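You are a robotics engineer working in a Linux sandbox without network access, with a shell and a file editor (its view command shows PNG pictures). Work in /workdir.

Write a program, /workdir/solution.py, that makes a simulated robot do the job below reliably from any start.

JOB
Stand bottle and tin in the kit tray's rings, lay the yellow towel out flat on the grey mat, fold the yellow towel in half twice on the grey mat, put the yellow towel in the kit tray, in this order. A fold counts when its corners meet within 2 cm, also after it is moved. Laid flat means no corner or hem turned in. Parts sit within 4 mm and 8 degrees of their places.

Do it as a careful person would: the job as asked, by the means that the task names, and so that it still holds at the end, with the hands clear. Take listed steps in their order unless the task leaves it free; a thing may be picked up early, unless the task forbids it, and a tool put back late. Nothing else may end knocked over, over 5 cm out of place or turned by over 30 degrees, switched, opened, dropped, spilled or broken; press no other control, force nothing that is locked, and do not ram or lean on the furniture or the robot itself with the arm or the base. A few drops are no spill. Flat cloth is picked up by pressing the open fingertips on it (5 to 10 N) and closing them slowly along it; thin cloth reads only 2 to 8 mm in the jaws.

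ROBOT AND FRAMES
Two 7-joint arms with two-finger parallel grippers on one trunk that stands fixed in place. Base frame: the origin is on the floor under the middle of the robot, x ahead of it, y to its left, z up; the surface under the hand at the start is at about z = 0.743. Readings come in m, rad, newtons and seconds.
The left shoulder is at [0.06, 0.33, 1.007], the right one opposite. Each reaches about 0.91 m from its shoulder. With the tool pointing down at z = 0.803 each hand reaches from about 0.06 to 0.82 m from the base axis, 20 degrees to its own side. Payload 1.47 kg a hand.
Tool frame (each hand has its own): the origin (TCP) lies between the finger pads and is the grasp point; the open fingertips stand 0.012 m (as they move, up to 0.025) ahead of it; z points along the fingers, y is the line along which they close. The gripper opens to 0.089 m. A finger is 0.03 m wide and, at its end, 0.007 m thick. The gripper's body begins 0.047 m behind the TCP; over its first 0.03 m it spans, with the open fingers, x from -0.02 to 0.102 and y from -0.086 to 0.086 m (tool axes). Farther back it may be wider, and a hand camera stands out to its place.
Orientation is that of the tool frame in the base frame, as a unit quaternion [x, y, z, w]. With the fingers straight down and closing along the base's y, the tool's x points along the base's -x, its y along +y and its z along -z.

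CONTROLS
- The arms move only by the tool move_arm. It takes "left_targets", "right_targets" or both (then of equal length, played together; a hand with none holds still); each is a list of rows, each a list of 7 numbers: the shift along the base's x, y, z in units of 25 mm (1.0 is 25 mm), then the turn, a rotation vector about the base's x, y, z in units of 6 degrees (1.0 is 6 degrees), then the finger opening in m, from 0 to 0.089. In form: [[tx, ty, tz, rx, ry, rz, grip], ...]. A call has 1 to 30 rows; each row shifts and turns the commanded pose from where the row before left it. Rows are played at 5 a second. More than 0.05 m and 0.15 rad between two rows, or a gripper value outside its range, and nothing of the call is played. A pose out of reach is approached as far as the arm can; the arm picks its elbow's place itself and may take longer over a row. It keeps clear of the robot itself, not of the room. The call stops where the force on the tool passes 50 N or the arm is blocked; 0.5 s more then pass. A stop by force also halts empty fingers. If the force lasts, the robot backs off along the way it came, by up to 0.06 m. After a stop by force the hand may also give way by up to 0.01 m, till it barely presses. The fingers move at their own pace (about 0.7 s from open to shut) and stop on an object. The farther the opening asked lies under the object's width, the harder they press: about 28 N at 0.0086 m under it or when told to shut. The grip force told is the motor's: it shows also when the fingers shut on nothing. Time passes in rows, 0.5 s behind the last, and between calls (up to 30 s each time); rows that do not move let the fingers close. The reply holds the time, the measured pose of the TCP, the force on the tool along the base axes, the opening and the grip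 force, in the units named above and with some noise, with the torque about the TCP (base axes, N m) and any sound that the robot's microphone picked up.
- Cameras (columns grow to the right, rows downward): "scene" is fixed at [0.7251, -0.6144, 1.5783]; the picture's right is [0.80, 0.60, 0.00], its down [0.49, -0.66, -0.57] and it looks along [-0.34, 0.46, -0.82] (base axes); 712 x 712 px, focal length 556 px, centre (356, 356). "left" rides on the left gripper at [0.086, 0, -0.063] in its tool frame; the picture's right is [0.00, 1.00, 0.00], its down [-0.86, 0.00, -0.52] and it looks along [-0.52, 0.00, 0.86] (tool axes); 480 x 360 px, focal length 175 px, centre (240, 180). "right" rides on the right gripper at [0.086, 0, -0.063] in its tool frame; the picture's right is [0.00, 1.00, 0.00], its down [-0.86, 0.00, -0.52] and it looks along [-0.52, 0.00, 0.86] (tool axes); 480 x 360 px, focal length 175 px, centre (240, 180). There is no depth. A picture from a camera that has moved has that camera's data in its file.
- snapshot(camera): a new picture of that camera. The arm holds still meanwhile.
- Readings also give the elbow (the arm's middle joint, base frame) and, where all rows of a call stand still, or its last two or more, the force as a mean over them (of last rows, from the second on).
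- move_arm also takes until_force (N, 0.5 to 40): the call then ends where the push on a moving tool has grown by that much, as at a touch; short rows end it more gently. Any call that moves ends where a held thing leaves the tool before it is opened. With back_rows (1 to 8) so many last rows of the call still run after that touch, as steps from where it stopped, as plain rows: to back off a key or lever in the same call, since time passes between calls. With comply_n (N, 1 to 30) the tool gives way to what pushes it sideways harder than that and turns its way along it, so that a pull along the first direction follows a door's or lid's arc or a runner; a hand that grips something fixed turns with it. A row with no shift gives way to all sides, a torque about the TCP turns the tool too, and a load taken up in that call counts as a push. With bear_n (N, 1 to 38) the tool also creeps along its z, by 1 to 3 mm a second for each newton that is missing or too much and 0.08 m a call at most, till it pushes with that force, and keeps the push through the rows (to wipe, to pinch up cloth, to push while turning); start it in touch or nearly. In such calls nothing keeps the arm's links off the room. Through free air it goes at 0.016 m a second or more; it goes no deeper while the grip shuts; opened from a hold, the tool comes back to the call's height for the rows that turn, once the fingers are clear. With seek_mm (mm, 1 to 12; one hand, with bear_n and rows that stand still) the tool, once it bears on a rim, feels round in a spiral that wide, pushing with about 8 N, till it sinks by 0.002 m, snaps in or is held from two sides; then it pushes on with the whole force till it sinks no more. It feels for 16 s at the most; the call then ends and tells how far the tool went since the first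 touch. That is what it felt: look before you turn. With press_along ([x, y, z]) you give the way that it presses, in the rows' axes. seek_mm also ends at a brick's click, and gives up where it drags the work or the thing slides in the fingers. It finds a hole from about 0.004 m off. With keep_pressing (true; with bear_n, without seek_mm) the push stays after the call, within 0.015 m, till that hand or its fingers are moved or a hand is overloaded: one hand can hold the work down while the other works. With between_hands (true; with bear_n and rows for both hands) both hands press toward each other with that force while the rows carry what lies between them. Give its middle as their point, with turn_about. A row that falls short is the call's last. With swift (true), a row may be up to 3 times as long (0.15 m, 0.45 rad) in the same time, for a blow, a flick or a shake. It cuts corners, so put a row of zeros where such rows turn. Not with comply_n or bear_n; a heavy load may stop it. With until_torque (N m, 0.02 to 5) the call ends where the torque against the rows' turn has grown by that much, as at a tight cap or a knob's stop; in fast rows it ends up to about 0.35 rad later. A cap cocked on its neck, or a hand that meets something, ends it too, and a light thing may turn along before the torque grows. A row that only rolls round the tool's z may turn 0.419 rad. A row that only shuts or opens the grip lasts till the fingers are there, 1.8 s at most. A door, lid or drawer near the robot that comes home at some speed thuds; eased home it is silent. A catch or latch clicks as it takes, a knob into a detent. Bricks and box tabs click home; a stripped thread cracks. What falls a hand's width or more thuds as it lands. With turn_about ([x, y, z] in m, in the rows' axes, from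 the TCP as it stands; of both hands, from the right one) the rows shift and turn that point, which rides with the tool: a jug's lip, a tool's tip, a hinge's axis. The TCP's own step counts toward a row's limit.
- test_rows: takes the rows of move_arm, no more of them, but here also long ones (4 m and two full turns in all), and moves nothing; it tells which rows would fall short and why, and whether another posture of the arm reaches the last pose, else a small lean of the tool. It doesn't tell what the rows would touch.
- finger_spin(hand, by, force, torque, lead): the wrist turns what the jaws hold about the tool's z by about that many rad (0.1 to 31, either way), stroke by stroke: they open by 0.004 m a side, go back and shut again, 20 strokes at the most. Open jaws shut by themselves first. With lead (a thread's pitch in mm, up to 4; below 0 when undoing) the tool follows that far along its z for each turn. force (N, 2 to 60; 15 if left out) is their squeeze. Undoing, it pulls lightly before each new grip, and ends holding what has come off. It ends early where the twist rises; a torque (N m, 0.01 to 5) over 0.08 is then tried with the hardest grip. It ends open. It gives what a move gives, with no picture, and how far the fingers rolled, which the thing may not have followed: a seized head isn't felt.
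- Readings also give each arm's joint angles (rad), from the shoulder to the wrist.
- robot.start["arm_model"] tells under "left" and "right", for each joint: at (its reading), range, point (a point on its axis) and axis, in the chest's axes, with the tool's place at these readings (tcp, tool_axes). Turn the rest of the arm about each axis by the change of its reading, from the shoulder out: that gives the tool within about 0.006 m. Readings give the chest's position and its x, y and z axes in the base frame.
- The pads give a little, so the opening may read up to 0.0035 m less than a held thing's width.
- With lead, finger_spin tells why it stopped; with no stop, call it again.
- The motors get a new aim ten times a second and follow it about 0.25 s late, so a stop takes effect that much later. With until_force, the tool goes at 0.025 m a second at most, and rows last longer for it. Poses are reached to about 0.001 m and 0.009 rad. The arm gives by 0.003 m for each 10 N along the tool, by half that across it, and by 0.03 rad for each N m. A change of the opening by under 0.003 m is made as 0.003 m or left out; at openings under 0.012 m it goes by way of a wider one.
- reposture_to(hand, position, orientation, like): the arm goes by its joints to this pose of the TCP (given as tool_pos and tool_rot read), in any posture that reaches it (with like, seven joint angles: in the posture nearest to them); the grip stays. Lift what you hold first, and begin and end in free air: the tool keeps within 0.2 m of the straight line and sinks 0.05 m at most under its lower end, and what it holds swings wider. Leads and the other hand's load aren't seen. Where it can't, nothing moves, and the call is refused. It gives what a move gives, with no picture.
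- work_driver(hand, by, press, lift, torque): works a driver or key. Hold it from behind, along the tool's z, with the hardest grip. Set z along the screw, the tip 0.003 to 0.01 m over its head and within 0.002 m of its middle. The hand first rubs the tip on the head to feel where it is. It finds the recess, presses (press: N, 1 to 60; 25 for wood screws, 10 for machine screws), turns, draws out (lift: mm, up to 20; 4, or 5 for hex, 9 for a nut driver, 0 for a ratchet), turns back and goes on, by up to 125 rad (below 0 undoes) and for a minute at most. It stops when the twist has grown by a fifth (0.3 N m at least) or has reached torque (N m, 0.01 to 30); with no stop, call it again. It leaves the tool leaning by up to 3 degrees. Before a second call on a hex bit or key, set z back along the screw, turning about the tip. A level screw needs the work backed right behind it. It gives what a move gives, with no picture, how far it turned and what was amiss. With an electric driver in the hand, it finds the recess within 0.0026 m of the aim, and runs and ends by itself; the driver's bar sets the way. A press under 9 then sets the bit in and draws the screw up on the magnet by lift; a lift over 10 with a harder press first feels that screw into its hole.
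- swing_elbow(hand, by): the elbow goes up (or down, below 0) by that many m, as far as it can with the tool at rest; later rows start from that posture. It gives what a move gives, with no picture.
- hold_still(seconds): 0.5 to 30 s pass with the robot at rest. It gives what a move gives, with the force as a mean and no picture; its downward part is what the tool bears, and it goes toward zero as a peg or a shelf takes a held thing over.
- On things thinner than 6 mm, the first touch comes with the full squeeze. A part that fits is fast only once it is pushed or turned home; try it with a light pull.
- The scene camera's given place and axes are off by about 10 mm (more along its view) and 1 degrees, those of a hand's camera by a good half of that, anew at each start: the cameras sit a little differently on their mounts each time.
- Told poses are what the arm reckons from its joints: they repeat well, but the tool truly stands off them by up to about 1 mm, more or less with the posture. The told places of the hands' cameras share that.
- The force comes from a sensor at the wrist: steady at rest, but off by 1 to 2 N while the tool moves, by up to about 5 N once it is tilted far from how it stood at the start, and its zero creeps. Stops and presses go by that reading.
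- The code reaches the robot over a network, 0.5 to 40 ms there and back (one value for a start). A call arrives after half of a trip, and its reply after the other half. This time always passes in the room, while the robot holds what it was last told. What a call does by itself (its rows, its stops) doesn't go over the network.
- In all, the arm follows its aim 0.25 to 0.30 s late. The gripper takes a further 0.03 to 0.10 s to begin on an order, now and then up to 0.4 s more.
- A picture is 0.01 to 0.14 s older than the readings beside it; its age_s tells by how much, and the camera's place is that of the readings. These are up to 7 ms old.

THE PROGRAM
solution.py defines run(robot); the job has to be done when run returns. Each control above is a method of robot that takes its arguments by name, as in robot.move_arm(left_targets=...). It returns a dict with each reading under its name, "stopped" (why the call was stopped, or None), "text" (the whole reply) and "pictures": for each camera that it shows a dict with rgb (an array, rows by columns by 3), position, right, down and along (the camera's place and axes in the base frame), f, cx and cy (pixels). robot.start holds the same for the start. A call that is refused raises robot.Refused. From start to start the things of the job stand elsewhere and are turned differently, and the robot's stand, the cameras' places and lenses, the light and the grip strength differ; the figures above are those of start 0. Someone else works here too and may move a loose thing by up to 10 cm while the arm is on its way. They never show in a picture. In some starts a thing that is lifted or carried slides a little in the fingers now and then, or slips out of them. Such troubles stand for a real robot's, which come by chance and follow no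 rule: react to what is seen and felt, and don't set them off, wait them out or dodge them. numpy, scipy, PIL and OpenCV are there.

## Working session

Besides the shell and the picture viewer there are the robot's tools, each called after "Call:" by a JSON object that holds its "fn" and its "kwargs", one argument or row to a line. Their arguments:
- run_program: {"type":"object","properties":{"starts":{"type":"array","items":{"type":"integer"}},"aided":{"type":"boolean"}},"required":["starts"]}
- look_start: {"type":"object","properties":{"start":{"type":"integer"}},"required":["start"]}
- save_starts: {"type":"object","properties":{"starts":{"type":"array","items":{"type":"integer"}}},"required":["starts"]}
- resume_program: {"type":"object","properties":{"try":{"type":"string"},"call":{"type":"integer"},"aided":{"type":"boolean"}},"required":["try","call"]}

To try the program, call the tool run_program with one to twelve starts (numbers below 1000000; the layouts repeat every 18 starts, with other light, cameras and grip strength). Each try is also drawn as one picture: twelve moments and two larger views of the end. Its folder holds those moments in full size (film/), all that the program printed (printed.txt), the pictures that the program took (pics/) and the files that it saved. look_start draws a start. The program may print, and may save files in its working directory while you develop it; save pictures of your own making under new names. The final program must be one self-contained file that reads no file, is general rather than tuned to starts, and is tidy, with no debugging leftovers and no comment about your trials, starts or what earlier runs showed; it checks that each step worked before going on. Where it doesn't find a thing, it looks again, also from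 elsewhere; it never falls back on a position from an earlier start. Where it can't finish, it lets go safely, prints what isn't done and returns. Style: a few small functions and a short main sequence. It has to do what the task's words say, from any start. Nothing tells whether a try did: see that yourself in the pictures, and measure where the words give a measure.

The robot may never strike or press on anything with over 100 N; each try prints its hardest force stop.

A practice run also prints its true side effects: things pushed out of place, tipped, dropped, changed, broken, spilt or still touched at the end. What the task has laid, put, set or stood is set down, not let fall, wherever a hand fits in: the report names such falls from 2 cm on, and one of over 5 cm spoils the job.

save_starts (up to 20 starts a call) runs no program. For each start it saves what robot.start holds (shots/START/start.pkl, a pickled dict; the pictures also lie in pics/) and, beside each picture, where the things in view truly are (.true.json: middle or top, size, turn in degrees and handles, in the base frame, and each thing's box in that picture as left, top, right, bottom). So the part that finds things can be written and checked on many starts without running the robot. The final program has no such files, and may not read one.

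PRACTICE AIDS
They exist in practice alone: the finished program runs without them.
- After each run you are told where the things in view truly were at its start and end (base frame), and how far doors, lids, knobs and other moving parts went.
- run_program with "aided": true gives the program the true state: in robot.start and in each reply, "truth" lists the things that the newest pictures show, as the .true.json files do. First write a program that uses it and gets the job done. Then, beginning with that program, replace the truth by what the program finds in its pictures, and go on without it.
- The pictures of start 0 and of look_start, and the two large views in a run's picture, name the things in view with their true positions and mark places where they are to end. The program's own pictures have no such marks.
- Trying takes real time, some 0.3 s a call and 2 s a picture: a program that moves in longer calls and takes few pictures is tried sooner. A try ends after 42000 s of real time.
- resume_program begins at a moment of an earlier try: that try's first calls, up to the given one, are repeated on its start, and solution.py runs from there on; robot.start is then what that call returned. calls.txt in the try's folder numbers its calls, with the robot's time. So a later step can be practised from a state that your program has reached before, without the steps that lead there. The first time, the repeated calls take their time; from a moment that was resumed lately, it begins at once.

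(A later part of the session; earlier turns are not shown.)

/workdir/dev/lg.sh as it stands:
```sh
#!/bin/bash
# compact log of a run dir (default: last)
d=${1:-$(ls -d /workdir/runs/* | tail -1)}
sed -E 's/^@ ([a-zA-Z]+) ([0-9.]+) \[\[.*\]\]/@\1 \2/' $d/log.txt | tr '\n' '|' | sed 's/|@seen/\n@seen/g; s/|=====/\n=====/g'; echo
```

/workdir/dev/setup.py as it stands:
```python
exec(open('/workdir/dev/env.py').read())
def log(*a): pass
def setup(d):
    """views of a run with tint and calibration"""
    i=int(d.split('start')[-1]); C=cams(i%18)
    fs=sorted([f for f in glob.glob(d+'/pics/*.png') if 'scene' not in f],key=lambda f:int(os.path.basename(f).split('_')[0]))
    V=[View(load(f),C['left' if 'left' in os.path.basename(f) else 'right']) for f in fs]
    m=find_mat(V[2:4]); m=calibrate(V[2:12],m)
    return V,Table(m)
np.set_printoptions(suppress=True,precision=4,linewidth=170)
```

```bash
cd /workdir; cat src/c_things.py src/d_outline.py
```

```text
# ---------------------------------------------------------------- the table

class Table:
    """Where the mat and the tray are. Places on the mat are given ahead of and left of its middle."""

    def __init__(self, mat):
        self.middle, self.turn = mat[:2], mat[2]
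        self.axes = heading([self.turn, self.turn + 90])
        self.tray, self.obstacles = None, None

    def at(self, ahead, left):
        return self.middle + self.axes @ [ahead, left]

    def local(self, xy):
        return (np.asarray(xy) - self.middle) @ self.axes

    def in_tray(self, ahead, left):
        return self.tray[:2] + heading([self.tray[2], self.tray[2] + 90]) @ [ahead, left]


def survey(rig):
    """Finds the mat, and uses its edges to correct the poses of both hands' cameras."""
    for x, y in ((0.56, 0.25), (0.48, 0.2), (0.66, 0.2)):
        views = [rig.look_from(h, [x, y * SIDE[h], 1.17], -30) for h in HANDS]
        mat = find_mat(views)
        if mat is not None:
            break
    else:
        raise Trouble("the mat was not found")
    for hand, other in (HANDS, HANDS[::-1]):
        rig.park(other)
        side = SIDE[hand]
        views.append(rig.look_from(hand, [mat[0] - 0.03, mat[1] + 0.04 * side, 1.10], -20))
        for yaw in (90, 180, 270):
            rig.go(hand, pose([mat[0], mat[1] + 0.05 * side, 0.92], yaw * side, 0))
            views.append(rig.look(hand))
    return Table(calibrate(views, mat))


def locate_tray(rig, table):
    rig.park("left")
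    for ahead, left in ((-0.03, -0.3), (0.07, -0.3), (-0.07, -0.38), (0.0, -0.2)):
        table.tray = find_tray(rig.look_from("right", [*table.at(ahead, left), 1.13]))
        if table.tray is not None:
            log("tray", table.tray, tray_truth(rig))
            return
    raise Trouble("the tray was not found")


# ---------------------------------------------------------------- bottle and tin

def distance(hand, xy):
    return np.linalg.norm(np.asarray(xy) - SHOULDER[hand][:2])


def hand_for(xy):
    return "right" if distance("right", xy) < max(0.70, distance("left", xy) - 0.05) else "left"


def outward(hand, xy):
    """The yaw at which the hand's camera points away from its shoulder."""
    return 180 * SIDE[hand] + bearing(xy - SHOULDER[hand][:2])


def grasp_for(hand, *places):
    """The yaw and pitch with which the hand reaches all these places."""
    far = max(places, key=lambda xy: distance(hand, xy))
    pitch = -np.interp(distance(hand, far), [0.68, 0.75, 0.80, 0.84, 0.87], [0, 15, 30, 45, 62])
    return (outward(hand, far), pitch) if pitch < -4 else (180 * SIDE[hand], 0)


def holding(xy, z, grasp, grip=None):
    """The waypoint at which the front of the pads is at that place and height."""
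    return pose(np.array([*xy, z]) - turned(*grasp).apply([0, 0, 0.012]), *grasp, 0, grip)


def obstacles_in(view, table, thing):
    """Places taken up by the towel and by the other of the two things."""
    plan = Plan([0.6, 0.15], 0.9, 0.01)
    places = [plan.xy[has(yellowness, view.colours(plan.xy, 0.75))], [[9.0, 9.0]]]
    other = TIN if thing is BOTTLE else BOTTLE
    place = find_thing(view, table, other)
    if place is not None:
        margin = other.width / 2 + (0.06 if other is BOTTLE else 0)
        places += [place + margin * heading(np.arange(0, 360, 20)).T, [place]]
    return np.concatenate(places)


def locate(rig, table, thing, near):
    """Looks for a thing, first where it is expected and then all over the table, and last from straight above.
    Gives the hand for it, its place, and the way to its top if it lies."""
    around = ((0.15, 0.3), (0.15, 0.1), (0.05, 0.45), (0, 0), (0.1, -0.3), (-0.05, 0.2), (-0.05, -0.4), (0.2, -0.5))
    for eye in [near] + [table.at(*place) for place in around]:
        hand = hand_for(eye)
        rig.park(OTHER[hand])
        view = rig.look_from(hand, [*eye, 1.14], -30)
        place, table.obstacles = find_thing(view, table, thing), obstacles_in(view, table, thing)
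        for _ in range(4):
            if place is None:
                break
            hand = hand_for(place)
            yaw, pitch = grasp_for(hand, place)
            rig.park(OTHER[hand])
            rig.fly(hand, rig.eye_pose(hand, [*place, 1.0], yaw, min(pitch, -12)))
            view = rig.look(hand)
            last, place = place, find_thing(view, table, thing)
            if place is not None and np.linalg.norm(place - last) < 0.012:
                lying = thing.lying(view, table, place)
                log("located", thing.name, hand, place, lying, true_place(rig, thing))
                return hand, *(lying or (place, None))
    raise Trouble(f"the {thing.name} was not found")


def holds(rig, hand, thing):
    return -0.0045 < rig.gap(hand) - thing.width < 0.0015 and rig.now[hand + "_finger_force"] > 8


def pick(rig, hand, thing, place, z, grasp, opening=OPEN):
    """Comes down on a thing, feeling for what may be in the way, and grips it; True if it is held."""
    rig.fly(hand, holding(place, z + 0.09, grasp, opening))
    if rig.go(hand, holding(place, z, grasp), until_force=5):
        rig.go(hand, pose(grip=thing.width + 0.008), pose(grip=thing.width - 0.013), pose())
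        log("  gripped", rig.gap(hand), true_place(rig, thing))
        if holds(rig, hand, thing):
            return True
    rig.go(hand, pose(grip=OPEN), pose())
    rig.rise(hand)
    return False


def carry(rig, hand, thing, places, z, grasp):
    """Takes the held thing through these places at one height; True if it is still held."""
    rig.go(hand, pose([None, None, holding(places[0], z, grasp)[2]]), *[holding(xy, z, grasp) for xy in places], step=0.025)
    log("  carried", holds(rig, hand, thing), true_place(rig, thing))
    return holds(rig, hand, thing)


def lower(rig, hand, xy, z, grasp):
    """Lowers the held thing till it bears; True if it came down to that height."""
    target = holding(xy, z, grasp)
    rig.go(hand, target - [0, 0, 0.007, 0, 0, 0, 0], until_force=4, step=0.005)
    log("  lowered", rig.pos(hand) - target[:3])
    return rig.pos(hand)[2] - target[2] < 0.007


def let_go(rig, hand, thing):
    rig.go(hand, pose(grip=thing.width + 0.012), pose(), pose(rig.pos(hand) + [0, 0, 0.07]), step=0.02)
    rig.go(hand, pose([None, None, 0.96], grip=OPEN))


def detour(hand, start, goal, obstacles):
    """A place to pass on the way that keeps clear of the obstacles, and the clearance then left."""
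    grid = Plan((start + goal) / 2, 0.6, 0.03).xy.reshape(-1, 2)
    vias = np.array([xy for xy in grid if distance(hand, xy) <= max(distance(hand, start), distance(hand, goal))])
    shares = np.linspace(0.1, 1, 10)[:, None]
    ways = np.concatenate([end + shares * (vias[:, None] - end) for end in (start, goal)], 1)
    room = KDTree(obstacles).query(ways)[0].min(1)
    length = np.linalg.norm(vias - start, axis=1) + np.linalg.norm(vias - goal, axis=1)
    best = np.argmin(length + 20 * np.maximum(0.06 - room, 0))
    return vias[best], room[best]


def move_to(rig, table, hand, thing, place, spot):
    """Moves a standing thing to a spot. Where a finger finds no room beside it, the hand turns across."""
    yaw, pitch = grasp_for(hand, place, spot)
    via, room = detour(hand, place, spot, table.obstacles)
    foot = MAT_Z + 0.025 if hand == "left" and room > 0.035 else CLEAR_Z
    for grasp in ((yaw, pitch), (yaw + 90, 0))[:2 if hand == "right" and pitch == 0 else 1]:
        if pick(rig, hand, thing, place, MAT_Z + thing.hold, grasp):
            if carry(rig, hand, thing, [via, spot], foot + thing.hold, grasp):
                lower(rig, hand, spot, MAT_Z + thing.hold, grasp)
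            return let_go(rig, hand, thing)


def stand_up(rig, table, hand, thing, place, top):
    """Takes a lying thing with the camera over its top and tips it upright on the mat. That needs the right hand,
    leaning toward that top; otherwise the thing is only laid where this hand can take it so."""
    ahead = outward(hand, place)
    yaw = ahead + np.clip(nearest_turn(bearing(top) + 180 - ahead, 0), -168, 168)
    pitches = (25, 0, -20, -40) if hand == "right" else (0, -20, 25, -40)
    pitch = next((p for p in pitches if reaches(hand, [*place, 0.8], turned(yaw, p))), 25)
    spot, last_yaw, tip = (TIN.spot, -100, 90) if (hand, pitch) == ("right", 25) else (thing.spot, 90, 0)
    spot = table.at(*spot)

    def tipped(xy, lowest, yaw, angle):
        return xy, lowest + heading(angle) @ [thing.width / 2, thing.hold], (yaw, pitch - angle)

    if pick(rig, hand, thing, *tipped(place, MAT_Z, yaw, 0), thing.width + 0.022):
        path = ((place, CLEAR_Z, yaw, 0), ((place + spot) / 2, CLEAR_Z, ahead, tip * 0.3),
                (spot, CLEAR_Z, last_yaw, tip * 0.6), (spot, MAT_Z + 0.02, last_yaw, tip))
        rig.go(hand, *[holding(*tipped(*point)) for point in path], step=0.025, turn=6)
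        log("  tipped", tip, pitch, true_place(rig, thing))
        if holds(rig, hand, thing):
            lower(rig, hand, *tipped(spot, MAT_Z - 0.004, last_yaw, tip))
        let_go(rig, hand, thing)


def fetch(rig, table, thing, near, leeway):
    """Sees to it that a thing stands on the mat, in the right hand's reach and near its spot; gives its exact place."""
    spot = table.at(*thing.spot)
    for _ in range(12):
        hand, place, top = locate(rig, table, thing, near)
        off, handy = np.linalg.norm(place - spot), distance("right", place) < 0.69 and abs(table.local(place)).max() < 0.15
        if top is not None:
            stand_up(rig, table, hand, thing, place, top)
        elif off < 0.035 or off < leeway and handy and KDTree(table.obstacles).query(place)[0] > 0.06:
            return place
        else:
            move_to(rig, table, hand, thing, place, spot)
        near = rig.pos(hand)[:2]
    raise Trouble(f"the {thing.name} could not be brought to the mat")


def in_jaws(view, thing, rig):
    """Where the held thing's colour shows between the right hand's fingers."""
    rows, columns = np.indices(view.rgb.shape[:2])
    column, row = view.pixels(rig.pos("right"))
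    return has(thing.tone, view.rgb) & (abs(columns - column) < 50) & (abs(rows - row + 15) < 75)


def seat(rig, thing, ring, grasp):
    """Lowers the held thing into its ring, and feels round for the opening if it bears on the rim; True if it went in."""
    if lower(rig, "right", ring, TRAY_Z + thing.hold, grasp):
        return True
    if holds(rig, "right", thing):
        rig.go("right", pose(), pose(), bear_n=6, seek_mm=4)
        log("  sought", true_place(rig, thing), tray_truth(rig))
    return rig.pos("right")[2] < TRAY_Z + thing.hold + 0.019


def insert(rig, table, thing, place):
    """Carries a thing from its place to its ring and lowers it in. If it slides in the fingers, or the ring is not
    there, or it does not go in, it is taken back. True if it went in."""
    grasp, high, ring = (-180, 0), CLEAR_Z + thing.hold, table.in_tray(*thing.ring)
    if not pick(rig, "right", thing, place, MAT_Z + thing.hold, grasp):
        return False
    gripped, entered = in_jaws(rig.look("right"), thing, rig), False
    outlook = ring - turned(*grasp).apply(rig.camera["right"].mount)[:2]
    via, _ = detour("right", place, outlook, table.obstacles)
    if carry(rig, "right", thing, [via, outlook], high, grasp):
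        view = rig.look("right")
        ring, now = find_ring(view, thing, ring), in_jaws(view, thing, rig)
        slid = sum(np.sum(a & ~ndimage.binary_dilation(b, iterations=2)) for a, b in ((gripped, now), (now, gripped)))
        log("  slid", slid, gripped.sum())
        if ring is not None and slid < 40 + 0.06 * gripped.sum() and carry(rig, "right", thing, [ring], high, grasp):
            entered = seat(rig, thing, ring, grasp)
    if not entered and holds(rig, "right", thing) and carry(rig, "right", thing, [via, place], high, grasp):
        lower(rig, "right", place, MAT_Z + thing.hold, grasp)
    let_go(rig, "right", thing)
    return entered


def stand_in_ring(rig, table, thing, near):
    for _ in range(12):
        locate_tray(rig, table)
        entered = insert(rig, table, thing, fetch(rig, table, thing, near, MAT_SIZE))
        near = rig.pos("right")[:2]
        if entered:
            _, place, top = locate(rig, table, thing, near)
            locate_tray(rig, table)
            if top is None and np.linalg.norm(place - table.in_tray(*thing.ring)) < 0.01:
                return
    raise Trouble(f"the {thing.name} is not in its ring")


def stand_in_rings(rig, table):
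    """The tall bottle is moved out of the way first and put in last, so that it is never in the hand's way."""
    stock = np.array([0.68, 0.22])
    waiting = fetch(rig, table, BOTTLE, stock, 0)
    stand_in_ring(rig, table, TIN, stock)
    stand_in_ring(rig, table, BOTTLE, waiting)
# ---------------------------------------------------------------- the towel's outline

TOWEL = 0.298
Corner = namedtuple("Corner", "xy run arms doubt")


def outline_in(view, near, z):
    """The towel's outline, anticlockwise in steps of 1 mm, and whether all of it is in sight; or None."""
    plan = Plan(near, 0.8, 0.001)
    colours = view.colours(plan.xy, z)
    mask = cv2.morphologyEx(np.uint8(has(yellowness, colours * [1.04, 1.04, 0.96])), cv2.MORPH_CLOSE, np.ones((3, 3)))
    rims = cv2.findContours(mask, cv2.RETR_EXTERNAL, cv2.CHAIN_APPROX_NONE)[0]
    rim = max(rims, key=cv2.contourArea, default=None)
    if rim is None or cv2.contourArea(rim) < 1500:
        return None, False
    cells = tuple(rim[:, 0, ::-1].T)
    whole = np.mean(ndimage.binary_dilation(np.isnan(colours[..., 0]), iterations=3, border_value=1)[cells]) < 0.005
    line = ndimage.gaussian_filter1d(plan.xy[cells], 1.5, axis=0, mode="wrap")
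    run = np.cumsum(np.linalg.norm(line - np.roll(line, 1, 0), axis=1))
    line = np.stack([np.interp(np.arange(0, run[-1], 0.001), run, part, period=run[-1]) for part in line.T], 1)
    return line[::1 if cv2.contourArea(np.float32(line), True) > 0 else -1], whole


def corners_of(view, line, z):
    """The pointed places of an outline. A true corner is square, has straight hems and lies smooth."""
    back, on = np.roll(line, 22, 0) - line, np.roll(line, -22, 0) - line
    angle, corners = (bearing(back.T) - bearing(on.T)) % 360, []
    for i in np.flatnonzero((angle < 145) & (angle == ndimage.minimum_filter1d(angle, 31, mode="wrap"))):
        hems = [line[(i + way * np.arange(5, 36)) % len(line)] for way in (1, -1)]
        arms = np.array([unit(hem[16:26].mean(0) - hem[:8].mean(0)) for hem in hems])
        bend = max(np.ptp(hem @ across(arm)) for hem, arm in zip(hems, arms))
        wedge = line[i] + np.moveaxis(np.mgrid[0.006:0.035:0.002, 0.006:0.035:0.002], 0, -1) @ arms
        shade = view.colours(wedge, z)[..., :2].sum(-1)
        rough = np.nan_to_num(np.std(shade) / np.mean(shade), nan=0.2)
        corners.append(Corner(line[i], i * 0.001, arms, abs(angle[i] - 95) / 12 + bend / 0.003 + rough / 0.08))
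    return corners


class Sheet:
    """The four straight sides that fit an outline. Its corners run near right, far right, far left, near left."""

    def __init__(self, line):
        centre, _, angle = cv2.minAreaRect(np.float32(line))
        axes = heading(nearest_turn(angle, 0, 90) + np.array([0, 90]))
        local = (line - centre) @ axes
        half, sides = np.abs(local).max(0), []
        for k, sign in ((0, -1), (1, -1), (0, 1), (1, 1)):
            spots = np.linspace(-0.8, 0.8, 33) * half[1 - k]
            reach = [(sign * local[abs(local[:, 1 - k] - spot) < 0.002, k]).max() for spot in spots]
            slope, offset = siegelslopes(reach, spots)
            sides.append([*(np.eye(2)[k] * sign - np.eye(2)[1 - k] * slope), offset])
        pairs = np.stack([sides, np.roll(sides, -1, 0)], 1)
        self.line = line
        self.corners = centre + np.linalg.solve(pairs[..., :2], pairs[..., 2:])[..., 0] @ axes.T
        self.middle = self.corners.mean(0)
        self.near, self.right, self.far, self.left = (self.corners + np.roll(self.corners, 1, 0)) / 2
        self.size = np.linalg.norm([self.far - self.near, self.left - self.right], axis=1)
        self.sides = np.linalg.norm(self.corners - np.roll(self.corners, 1, 0), axis=1)
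        border = np.concatenate(np.linspace(self.corners, np.roll(self.corners, 1, 0), 60))
        self.blunt = KDTree(line).query(self.corners)[0]
        self.flaw = max(KDTree(line).query(border)[0].max(), KDTree(border).query(line)[0].max())


def see_towel(rig, table, near, z=MAT_Z + 0.001, height=0.40):
    """Looks down on the towel, first where it is expected and then all over the table. Gives the view and outline."""
    places = [near] + [table.at(*place) for place in ((0, 0), (-0.05, 0.3), (-0.05, -0.3), (0.1, 0.45), (0.15, 0.15))]
    for place in places:
        for _ in range(3):
            hand = "left" if table.local(place)[1] > -0.04 else "right"
            rig.park(OTHER[hand])
            view = rig.look_from(hand, [place[0] - 0.02, place[1], z + height], -15)
            line, whole = outline_in(view, place, z)
            if line is None:
                break
            if whole:
                return view, line
            place, height = (line.min(0) + line.max(0)) / 2, min(height + 0.05, 0.48)
        else:
            return view, line
    raise Trouble("the towel was not found")
```

```bash
cd /workdir; cat dev/dbg.py dev/plan.py dev/sl.sh dev/seen.py; ls runs | tail -30; ls dev; df -h /workdir | tail -1; nproc
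```

```text
LOG = open("log.txt", "w")


def fmt(a):
    if isinstance(a, str): return a
    if isinstance(a, (list, tuple)): return "[" + " ".join(fmt(x) for x in a) + "]"
    if isinstance(a, np.ndarray): return fmt(a.tolist())
    if isinstance(a, (float, np.floating)): return f"{a:.4f}".rstrip("0").replace("0.", ".") if abs(a) < 1 else f"{a:.3f}".rstrip("0") if abs(a) < 2 else f"{a:.1f}"
    return str(a)


def log(*a):
    print(*[fmt(x) for x in a], file=LOG, flush=True)


def note(rig):
    s = rig.now
    if s["time_s"] > OPT.get("limit", 1000) and not OPT.get("over"):
        OPT["over"] = 1; raise Trouble("the watchdog ended it")
    if s["time_s"] > OPT.get("limit", 1000) + 40: raise RuntimeError("watchdog")
    for l in s["text"].split("\n"):
        if "out of reach" in l: log("   !!", s["time_s"], l[:10], l[l.find(": row"):][:130])
    if s["stopped"] and "as much as was asked" not in s["stopped"]: log("   !! stop", s["time_s"], s["stopped"][:150])


def truth(rig, name):
    if "truth" not in rig.robot.start: return None
    for cam in ("scene", "right", "left"):
        for t in rig.robot.snapshot(camera=cam).get("truth", []):
            if name in t["name"]: return t


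def true_place(rig, thing):
    ts = [t for t in rig.now.get("truth", []) if thing.name in t["name"]]
    t = truth(rig, thing.name)
    return t and ["true", t["centre"][:2], t["foot_top_z"][0], t["tilt"]]


def show(rig, tag="", hands=HANDS):
    s = rig.now
    log(tag, "t", s["time_s"], *[f"| {h[0]} {fmt(s[h+'_tool_pos'])} F{fmt(s[h+'_wrist_force'])} gap {s[h+'_finger_gap']} {s[h+'_finger_force']}" for h in hands])


def mark(rig, tag):
    t = truth(rig, "yellow towel")
    if not t: return log("@", tag, rig.now["time_s"])
    c = np.array(t["own_corners"])
    pairs = " ".join(f"{i}{j}:{int(1000 * np.linalg.norm(c[i] - c[j]))}" for i in range(4) for j in range(i) if np.linalg.norm(c[i] - c[j]) < 0.1)
    log("@", tag, rig.now["time_s"], c, t["lies_open"], t["top_z"], pairs)


def pick_options(robot, **choices):
    rng = np.random.default_rng(int(abs(robot.start["left_tool_pos"][0] * 1e4 + robot.start["right_tool_pos"][1] * 1e7)) + SALT)
    for k, v in choices.items():
        o = v[rng.integers(len(v))]
        OPT.update(o if isinstance(o, dict) else {k: o})
    log("OPT", OPT)


OPT = {}
SALT = 0


def tray_truth(rig):
    t = truth(rig, "kit tray")
    return t and [t.get("top", t.get("centre")), t.get("yaw")]


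def assign(robot, plan):
    """options by start, from a list of (left_tool_pos of the start, options)"""
    OPT.update(min(plan, key=lambda p: np.abs(np.array(p[0]) - [*robot.start["left_tool_pos"], *robot.start["right_tool_pos"]]).max())[1])
    log("OPT", OPT)


def dev_start(robot):
    if "BY_POSE" in globals() and BY_POSE: assign(robot, BY_POSE)
    else: OPT.update(BASE)
    if OPT.get("things_only"): globals()["pack_towel"] = lambda rig, table: None


def dev_prepare(rig, table):
    """practice only: lays a thing on its side"""
    log("mat", table.middle, table.turn, tray_truth(rig))
    if OPT.get("lay"):
        name, spot, yaw, hand = OPT["lay"]
        thing = BOTTLE if name == "bottle" else TIN
        place = fetch(rig, table, BOTTLE, np.array([0.68, 0.22]), 0)
        if thing is TIN: place = fetch(rig, table, TIN, np.array([0.68, 0.22]), 0)
        rig.park(OTHER[hand])
        a = outward(hand, place)
        p0 = 10 if thing is TIN else 0
        if pick(rig, hand, thing, place, MAT_Z + thing.hold, (a if thing is BOTTLE else -100, p0)):
            g = (yaw, -55)
            rig.go(hand, holding(place, 0.85, (rig.state(hand)[3], 0)), holding(table.at(*spot), 0.85, (yaw, 0)), holding(table.at(*spot), 0.84, g))
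            lower(rig, hand, table.at(*spot), MAT_Z + 0.02, g)
            rig.go(hand, pose(grip=OPEN), pose(), pose(), pose()); rig.rise(hand)
            log("LAID", true_place(rig, thing))
        if thing is TIN:
            stand_in_ring(rig, table, TIN, table.at(*spot)); globals()["stand_in_rings"] = lambda r, t: stand_in_ring(r, t, BOTTLE, t.at(*BOTTLE.spot))
import sys,pickle
exec(open(f'/workdir/dev/{sys.argv[1]}.py').read())
out=[]
for i,o in BY_START.items():
    s=pickle.load(open(f'/workdir/shots/{i}/start.pkl','rb')); out.append(([*s['left_tool_pos'],*s['right_tool_pos']],{**BASE,**o}))
print("BASE =",BASE); print("BY_POSE =",out)
#!/bin/bash
# short towel logs: sl.sh run starts...
r=$1; shift
for s in "$@"; do echo "== $s $(grep -o "'script': '[a-zA-Z]*'" /workdir/runs/${r}_start$s/log.txt)"; sed -n '/^@ seen/,$p' /workdir/runs/${r}_start$s/log.txt | grep -v "^taut\|^@ laid\|^STROKE\|^IRON\|^tray" | sed -E 's/^refused.*/REF/; s/.*would meet the other arm.*/MEET/; s/.*held thing left.*/LEFT/; s/.*arm is stretched.*/FAR/; s/^(SHAKE|LAY) .* (\S+)$/\1 \2/; s/^flat\? //; s/^pinch //; s/\[\[(left|right) (\S+)\]\]/\2/; s/^again .* (\S+)$/a\1/; s/^sheet \[\[.*\]\]/sheet/' > /tmp/log.txt; /workdir/dev/lg.sh /tmp | cut -c1-${W:-330}; done
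"""seen.py run_start[,..] cols width [slice]: top views of the towel (plan-rectified) at each look from high up after the survey"""
import sys
exec(open('/workdir/dev/setup.py').read())
ims=[]; cols,w=int(sys.argv[2]),int(sys.argv[3]); sl=eval('slice(%s)'%(sys.argv[4] if len(sys.argv)>4 else 'None'))
for r in sys.argv[1].split(','):
    d=glob.glob(f'/workdir/runs/{r}')[0]; V,T=setup(d); out=[]
    for v in V[12:]:
        if v.eye[2]>1.03 and abs(v.axes[2,2]+np.cos(np.radians(16.2)))<0.01:
            line,whole=outline_in(v,v.eye[:2],MAT_Z)
            if line is None: continue
            c=(line.min(0)+line.max(0))/2; pl=Plan(c,0.38,0.38/w*0.9999)
            im=np.nan_to_num(v.colours(pl.xy,MAT_Z))[::-1,::-1].clip(0,255).astype(np.uint8).copy()
            cv2.putText(im,r.replace('start','')+' '+os.path.basename(v.picture['file'])[:5],(3,12),0,0.4,(255,0,255)); out.append(im)
    ims+=out[sl]
sheet(ims,cols)
072_start5
072_start6
072_start7
072_start9
073_start18
073_start20
073_start21
073_start23
073_start24
073_start27
073_start28
073_start29
073_start31
073_start33
073_start34
073_start35
074_start28
075_start28
076_start28
077_start28
078_start28
079_start28
080_start28
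081_start28
082_start28
083_start28
084_start28
085_start28
086_start28
087_start35
base.py
both.py
data.py
dbg.py
e1.py
e10.py
e11.py
e2.py
e3.py
e4.py
e5.py
e6.py
e7.py
e8.py
e9.py
env.py
ex.py
f2.py
final.py
flaws.py
kn.py
known.py
last.py
last.sh
lg.sh
looks.py
m1.py
m2.py
m3.py
m4.py
mk.sh
mock.py
mx.sh
nip.py
obs.py
old_e_towel.py
p1.py
p2.py
p3.py
plan.py
r1.py
r2.py
rl.sh
s1.py
seen.py
setup.py
sheet.py
sl.sh
src_0628
t_mock.py
t_things.py
x1.py
x10.py
x11.py
x12.py
x13.py
x14.py
x15.py
x16.py
x17.py
x18.py
x19.py
x2.py
x20.py
x21.py
x22.py
x3.py
x4.py
x5.py
x6.py
x7.py
x8.py
x9.py
xa.py
y1.py
y2.py
y3.py
y4.py
y5.py
y6.py
zoom.py
/dev/vda        252G  1.7G   80G   3% /
2
```

```bash
cd /workdir; W=420 dev/sl.sh 073 18 20 21 23 24 27; cat dev/lg.sh; cat dev/r2.py dev/ex.py | head -80
```

```text
== 18 
@seen 275.8 .32 .809 10:93|[.3093 .2021 .1124 .1631] .0307 [-.0707 .2873] 4.0|SHAKE 1|.0081|a.9241|.004
@seen 334.5 .85 .77 |[.2752 .2716 .2935 .2655] .0072 [.0589 .007] -2.6
@seen 358.8 1. .751 |[.296 .3002 .301 .2942] .0046 [.0088 -.0012] -1.061
===== fold_across|[[left .0031] [right .0031]]|gaps .0028 .0031|@RESULT 394.9 .51 .754 21:8 30:3|neat? [.298 .1519 .298 .152] .0041
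===== fold_along|short .0115|short .0009|.0053 .0056|gaps .0043 .0037|@RESULT 443.7 .26 .759 10:7 20:5 21:7 30:3 31:9 32:4|neat? [.1528 .1464 .1537 .1531] .0057
===== drag_to_tray|nip .0065 [.413 -.1887 .7711]|@RESULT 467.5 .26 .759 10:4 20:5 21:2 30:3 31:5 32:5|neat? [.1536 .1512 .1547 .1526] .005|
== 20 
@seen 182.6 .35 .795 10:91|[.246 .1475 .1647 .1751] .0409 [-.0717 .2888] 10.7|SHAKE 1|.0029|a1.347|.0029
@seen 243.6 .87 .758 |[.2908 .2761 .303 .2494] .0061 [.0559 .0083] -2.2
@seen 268.8 1. .758 |[.2972 .2984 .3024 .2961] .0115 [.0077 .0019] .5376|SHAKE -1|.0048|a.583|.0035
@seen 328.0 .92 .758 |[.301 .2722 .2944 .2718] .0044 [-.0501 .0005] .7125
@seen 353.0 1. .748 |[.3027 .2976 .2942 .3007] .0056 [-.0066 -.0001] .8166
===== fold_across|[[left .0029] [right .0038]]|gaps .0029 .0026|@RESULT 389.8 .53 .753 21:1 30:2|neat? [.3022 .1474 .2983 .1511] .0056
===== fold_along|short .0115|short .0012|short -.0003|.0048 .|@RESULT 429.8 .48 .763 21:3 30:2|neat? [.2743 .1496 .2863 .1445] .0062
@seen 431.7 .48 .763 21:3 30:2|[.2758 .1498 .2884 .1473] .0068 [-.0324 .0034] 1.507|SHAKE -1|.0048|a1.48|.0048
@seen 491.1 .92 .757 |[.3005 .2721 .2935 .2718] .0043 [-.049 -.0006] .3449
@seen 516.3 1. .75 |[.3032 .2989 .2948 .3003] .0051 [-.0052 .0014] .2504
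===== fold_across|[[left .0048] [right .0035]]|gaps .0026 .0026|@RESULT 553.3 .52 .752 21:3 30:2|neat? [.3018 .1482 .2981 .1519] .0055
===== fold_along|short .0115|short .0013|short -.0001|.0035 .0035|gaps .0035 .0035|@RESULT 598.4 .26 .761 10:15 20:7 21:9 30:2 31:13 32:4|neat? [.155 .1481 .1518 .1532] .0062
===== drag_to_tray|nip .008 [.5135 -.0842 .7726]|@RESULT 621.2 .27 .765 10:19 20:22 21:3 30:24 31:6 32:3|neat? [.1557 .1462 .1542 .1654] .0171
@seen 623.2 .27 .765 10:19 20:22 21:3 30:24 31:6 32:3|[.1577 .1485 .1549 .1666] .017 [-.0498 -.3086] .3188|PULL|.0035
@seen 656.6 .31 .791 21:50|[.1198 .2441 .128 .2054] .0278 [.0085 -.0083] 8.3|SHAKE -1|.008|a3.0|.0035
@seen 717.1 .54 .767 |[.2399 .0964 .2794 .2855] .0349 [-.1076 -.0253] -27.6|SHAKE 1|.0038|a2.1|.0016
@seen 765.8 .88 .765 |[.2965 .2691 .2865 .2747] .019 [.0502 .0038] -1.092
@seen 790.0 .98 .752 |[.2952 .2997 .2984 .2948] .0052 [.0131 -.0022] -.1644
===== fold_across|[[left .0045] [right .0029]]|gaps .0026 .0029|@RESULT 827.7 .52 .754 10:6 32:2|neat? [.299 .1497 .2971 .1478] .0066
===== fold_along|short .0115|short .0012|short -.0002|.0032 .0029|TROUBLE the watchdog ended it|
== 21 
@seen 250.7 .31 .801 |[.2522 .1323 .1369 .1664] .0335 [-.0332 .3026] -16.6|SHAKE 1|.0032|a1.083|.0028
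@seen 316.3 .84 .758 |[.2954 .2574 .299 .2532] .006 [.0606 .0044] -.3906
@seen 341.4 .99 .751 |[.2943 .2986 .3018 .2897] .0068 [.0007 .0019] .751
===== fold_across|[[left .0041] [right .0024]]|gaps .0024 .0024|@RESULT 378.4 .53 .754 21:4 30:3|neat? [.297 .1466 .297 .1486] .0058
===== fold_along|short .0115|short .0007|.0036 .0036|MEET|gaps .0032 .0032|@RESULT 424.8 .26 .769 10:19 20:4 21:15 30:2 31:18 32:4|neat? [.153 .1499 .153 .1502] .0108
@seen 433.0 .26 .769 10:19 20:4 21:15 30:2 31:18 32:4|[.1492 .151 .1536 .151] .0103 [-.0375 -.0402] -.389|SHAKE -1|.0041|a2.2|.|.
@seen 487.9 .3 .772 10:73 20:69 21:7 30:6 31:78 32:74|[.1469 .1485 .1686 .2377] .0626 [.0614 -.1091] .0043|SHAKE 1|.008|a3.6|MEET|MEET|FAR
@seen 523.2 .31 .784 21:10 30:15|[.1458 .3034 .1612 .2065] .0606 [.0868 -.0881] -20.1|PULL|.0024
@seen 554.9 .3 .783 31:85 32:43|[.1547 .2407 .0816 .2358] .0339 [.0066 -.0278] 8.2|SHAKE 1|REF|.006|a3.3|.0064|FAR
@seen 609.6 .42 .777 21:99|[.1418 .1914 .3531 .211] .0625 [.1071 .0059] -14.2|SHAKE -1|.0024|a1.002|.0036
@seen 666.5 .82 .774 |[.2992 .2199 .2943 .2766] .007 [-.0639 -.0164] -8.0
@seen 691.5 1. .752 |[.2991 .3 .2946 .2902] .007 [.0105 .0011] -1.09
===== fold_across|[[left .0024] [right .0048]]|gaps .0024 .0024|@RESULT 728.8 .52 .754 10:2 32:3|neat? [.2972 .1525 .297 .1437] .0075
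===== fold_along|short .0115|short .0009|.0041 .0041|MEET|gaps .0041 .0036|@RESULT 778.5 .26 .758 10:10 20:12 21:5 30:12 31:6 32:3|neat? [.1494 .1475 .1525 .1487] .0041
===== drag_to_tray|nip .0043 [.559 -.237 .7699]|@RESULT 801.4 .27 .759 10:8 20:10 21:4 30:11 31:5 32:4|neat? [.1522 .1506 .1546 .1502] .0045|
== 23 
@seen 219.7 .26 .802 10:88 21:97|[.198 .1499 .1116 .1614] .0367 [-.0371 .2331] -25.3|SHAKE 1|.0036|a3.8|.0045
@seen 278.2 .87 .78 |[.2627 .2996 .2956 .2696] .022 [.052 .0065] -7.4
@seen 302.8 .97 .759 |[.2815 .3027 .3022 .2884] .021 [.0128 -.0011] -.3591|SHAKE -1|.0039|a.8957|.0027
@seen 361.6 .9 .759 |[.2995 .27 .2944 .2701] .006 [-.052 .0026] -.6456
@seen 386.1 .94 .763 |[.3001 .2683 .2963 .2863] .0076 [-.0179 .0117] -6.4|SHAKE 1|.0039|a.8719|.0039
@seen 440.2 .92 .758 |[.298 .2719 .298 .2761] .0055 [.0529 -.001] .0045
@seen 465.2 1. .753 |[.2949 .2872 .3011 .3001] .0057 [.0142 -.001] .5532|SHAKE -1|.0027|a.6709|.0024
@seen 521.3 .92 .759 |[.2954 .2717 .2988 .2706] .0053 [-.0505 .0005] .3521
@seen 544.9 1. .749 |[.3005 .2948 .2952 .3003] .004 [-.0103 -.0001] -.5153
===== fold_across|[[left .0027] [right .0024]]|gaps .0024 .0024|@RESULT 581.4 .52 .759 21:2 30:12|neat? [.3005 .1459 .2974 .1528] .0075
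===== fold_along|short .0115|short .0026|short -.0009|.0048 .0036|gaps .0045 .0036|@RESULT 629.1 .26 .762 10:12 20:8 21:4 30:2 31:11 32:7|neat? [.1541 .1489 .1529 .1491] .0054
===== drag_to_tray|nip .0069 [.4055 -.1881 .7714]|@RESULT 652.6 .27 .76 10:9 20:7 21:3 30:4 31:8 32:4|neat? [.155 .1496 .1528 .1554] .0052|
== 24 
@seen 226.8 .32 .801 10:98|[.2764 .1506 .1239 .1573] .0273 [-.0589 .2548] -11.4|SHAKE 1|.0046|a1.99|LEFT|.|.0023|FAR
@seen 296.8 .88 .762 |[.2931 .3054 .3058 .2247] .0159 [.0669 .0258] -12.2
@seen 321.5 .98 .756 |[.2969 .296 .2958 .2961] .0099 [.013 .003] -.1638|SHAKE -1|.0049|a.6221|.0023
@seen 373.0 .91 .759 |[.3011 .2715 .2933 .2699] .0059 [-.0507 -.0012] -.8296|   !! stop 386.3 stopped in row 6 (left hand): the force on the tool passed its limit at 50 N (the readings are from after the stop); the commanded pose is now the mea
@seen 396.3 .91 .758 |[.2946 .2862 .2966 .2573] .0102 [-.0283 -.0066] 2.8|SHAKE 1|.0015|a1.581|.003
@seen 449.2 .87 .771 |[.3029 .2572 .2828 .2749] .0115 [.0502 .0017] 1.091
@seen 475.0 1. .754 |[.2943 .298 .3001 .2947] .0107 [.0079 -.0016] -.5624|SHAKE -1|.0023|a1.221|.0023
@seen 524.2 .92 .759 |[.3003 .2697 .2982 .2723] .0062 [-.0505 -.0015] .2123|   !! stop 538.4 stopped in row 6 (left hand): the force on the tool passed its limit at 50 N (the readings are from after the stop); the commanded pose is now the mea
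@seen 547.8 .92 .759 |[.2949 .2874 .2963 .2587] .0058 [-.0339 -.0042] 1.788|SHAKE 1|.0046|a1.147|.0023
@seen 603.7 .93 .764 |[.2981 .272 .2979 .2721] .0074 [.052 .0008] -.0161
@seen 627.2 .99 .759 |[.2977 .288 .3 .2885] .0127 [.0189 .0005] -.2307|SHAKE -1|.0053|a2.1|.0046
@seen 687.3 .92 .757 |[.2987 .2689 .2987 .2696] .0048 [-.0484 -.0008] .0013|   !! stop 701.8 stopped in row 4 (left hand): the force on the tool passed its limit at 50 N (the readings are from after the stop); the commanded pose is now the mea
@seen 712.2 .92 .758 |[.2925 .2796 .2994 .2612] .0045 [-.0384 -.0021] .6974|SHAKE 1|.0053|a1.224|.0053
@seen 769.1 .91 .768 |[.3001 .2727 .2933 .2732] .008 [.0526 .0061] -.3335
@seen 793.3 1. .752 |[.2958 .3012 .3019 .2966] .0073 [.0154 .0013] .5782
===== fold_across|[[left .0023] [right .0046]]|gaps .0023 .0023|@RESULT 832.1 .52 .754 21:3 30:4|neat? [.3001 .1491 .298 .1507] .0045
===== fold_along|short .0115|short .0027|short -.|.0046 .0042|TROUBLE the watchdog ended it|MEET|
== 27 
@seen 227.0 .34 .802 10:96|[.2401 .1665 .1571 .118] .0471 [-.024 .288] -12.4|SHAKE 1|.0027|a1.377|.0015
@seen 283.1 .56 .775 |[.275 .2576 .2074 .2126] .0644 [.0889 .0488] -27.9|SHAKE -1|.0081|a1.522|.|.
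@seen 334.2 .52 .774 |[.2682 .205 .1974 .1944] .0355 [.076 .1086] 58.6|SHAKE 1|.0027|a2.8|.0039
@seen 400.7 .5 .763 |[.1583 .2389 .4091 .1821] .0432 [.1139 .0181] -.1682|SHAKE -1|.0072|a1.017|.0024
@seen 454.8 .79 .772 |[.2805 .3095 .3008 .1917] .027 [-.0914 -.0005] 13.9
@seen 480.6 .88 .769 |[.2499 .3094 .2988 .247] .0372 [-.0398 -.0315] 11.2|SHAKE 1|.0045|a.6699|.0045
@seen 540.8 .91 .759 |[.2937 .2721 .3003 .272] .0042 [.054 .0025] -.6995
@seen 565.4 1. .75 |[.2972 .2978 .2989 .2946] .0044 [.0051 -.] -.1614
===== fold_across|[[left .0024] [right .0045]]|gaps .0024 .0024|@RESULT 604.4 .52 .755 10:5 32:8|neat? [.305 .1503 .2955 .1483] .0066
===== fold_along|short .0115|short .0016|short -.0001|.0045 .0045|gaps .0036 .0039|@RESULT 656.2 .25 .763 10:2 20:6 21:6 30:16 31:16 32:12|neat? [.1517 .1459 .1522 .1512] .0075
@seen 658.2 .25 .763 10:2 20:6 21:6 30:16 31:16 32:12|[.1492 .1465 .1535 .1532] .0056 [-.0362 -.0384] 1.231|SHAKE -1|.|.0096|.|LEFT|.0399
@seen 740.5 .19 .778 10:19 20:25 21:9 30:27 31:15 32:7|[.1409 .1334 .1629 .1043] .0137 [-.1147 -.137] -9.7|SHAKE 1|.0039|a1.531|.0048
@seen 803.0 .39 .777 |[.2979 .1878 .1801 .241] .0695 [.1328 -.0272] 55.0|SHAKE -1|.0048|a1.262|.0072|TROUBLE the watchdog ended it|
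#!/bin/bash
# compact log of a run dir (default: last)
d=${1:-$(ls -d /workdir/runs/* | tail -1)}
sed -E 's/^@ ([a-zA-Z]+) ([0-9.]+) \[\[.*\]\]/@\1 \2/' $d/log.txt | tr '\n' '|' | sed 's/|@seen/\n@seen/g; s/|=====/\n=====/g'; echo
def close_look(rig, hand, corner):
    rig.go(hand, rig.eye_pose(hand, [*corner, 0.89], rig.state(hand)[3], -31)); rig.look(hand)
def run(robot):
    rig, table = resume(robot, "073_start35")
    for inset, drag in ((0.016, 0.03), (0.008, 0.03)):
        OPT.update(inset=inset, drag=drag)
        sheet = Sheet(see_towel(rig, table, table.middle)[1]); mark(rig, "seen")
        log("blunt", sheet.blunt, sheet.sides, sheet.flaw, table.local(sheet.middle))
        if sheet.blunt.max() < 0.0075: return
        k = sheet.blunt.argmax()
        close_look(rig, "left", sheet.corners[k])
        unroll_corner(rig, sheet, k); mark(rig, "after")
        close_look(rig, "left", sheet.corners[k] + drag * unit(sheet.middle - sheet.corners[k]))


def resume(robot, name):
    s = dict(robot.start)
    s.setdefault("truth", [])
    s["pictures"] = {h: robot.snapshot(camera=h)["pictures"][h] for h in HANDS}
    robot.start = s
    rig = Rig(robot)
    cams, mat = KNOWN[name]
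    for h in HANDS:
        rig.grip[h] = min(OPEN, rig.gap(h)) if rig.gap(h) > 0.012 else 0.0
        rig.camera[h].error, rig.camera[h].tint = np.array(cams[h][0]), np.float32(cams[h][1])
    OPT.update(limit=s["time_s"] + 400, out=0.007)
    return rig, Table(np.array(mat))


def pat(rig, hand, xy, yaw, slide=(0, 0), push=3):
    rig.go(hand, tips(hand, xy, 0.775, yaw, 0.013), step=0.03)
    rig.go(hand, tips(hand, xy, 0.742, yaw), until_force=push, step=0.005)
    if np.any(slide):
        bearing_down(rig, {hand: [pose(), shifted(rig, hand, slide)]}, push, step=0.005)
    rig.go(hand, shifted(rig, hand, z=0.03), step=0.02)
```

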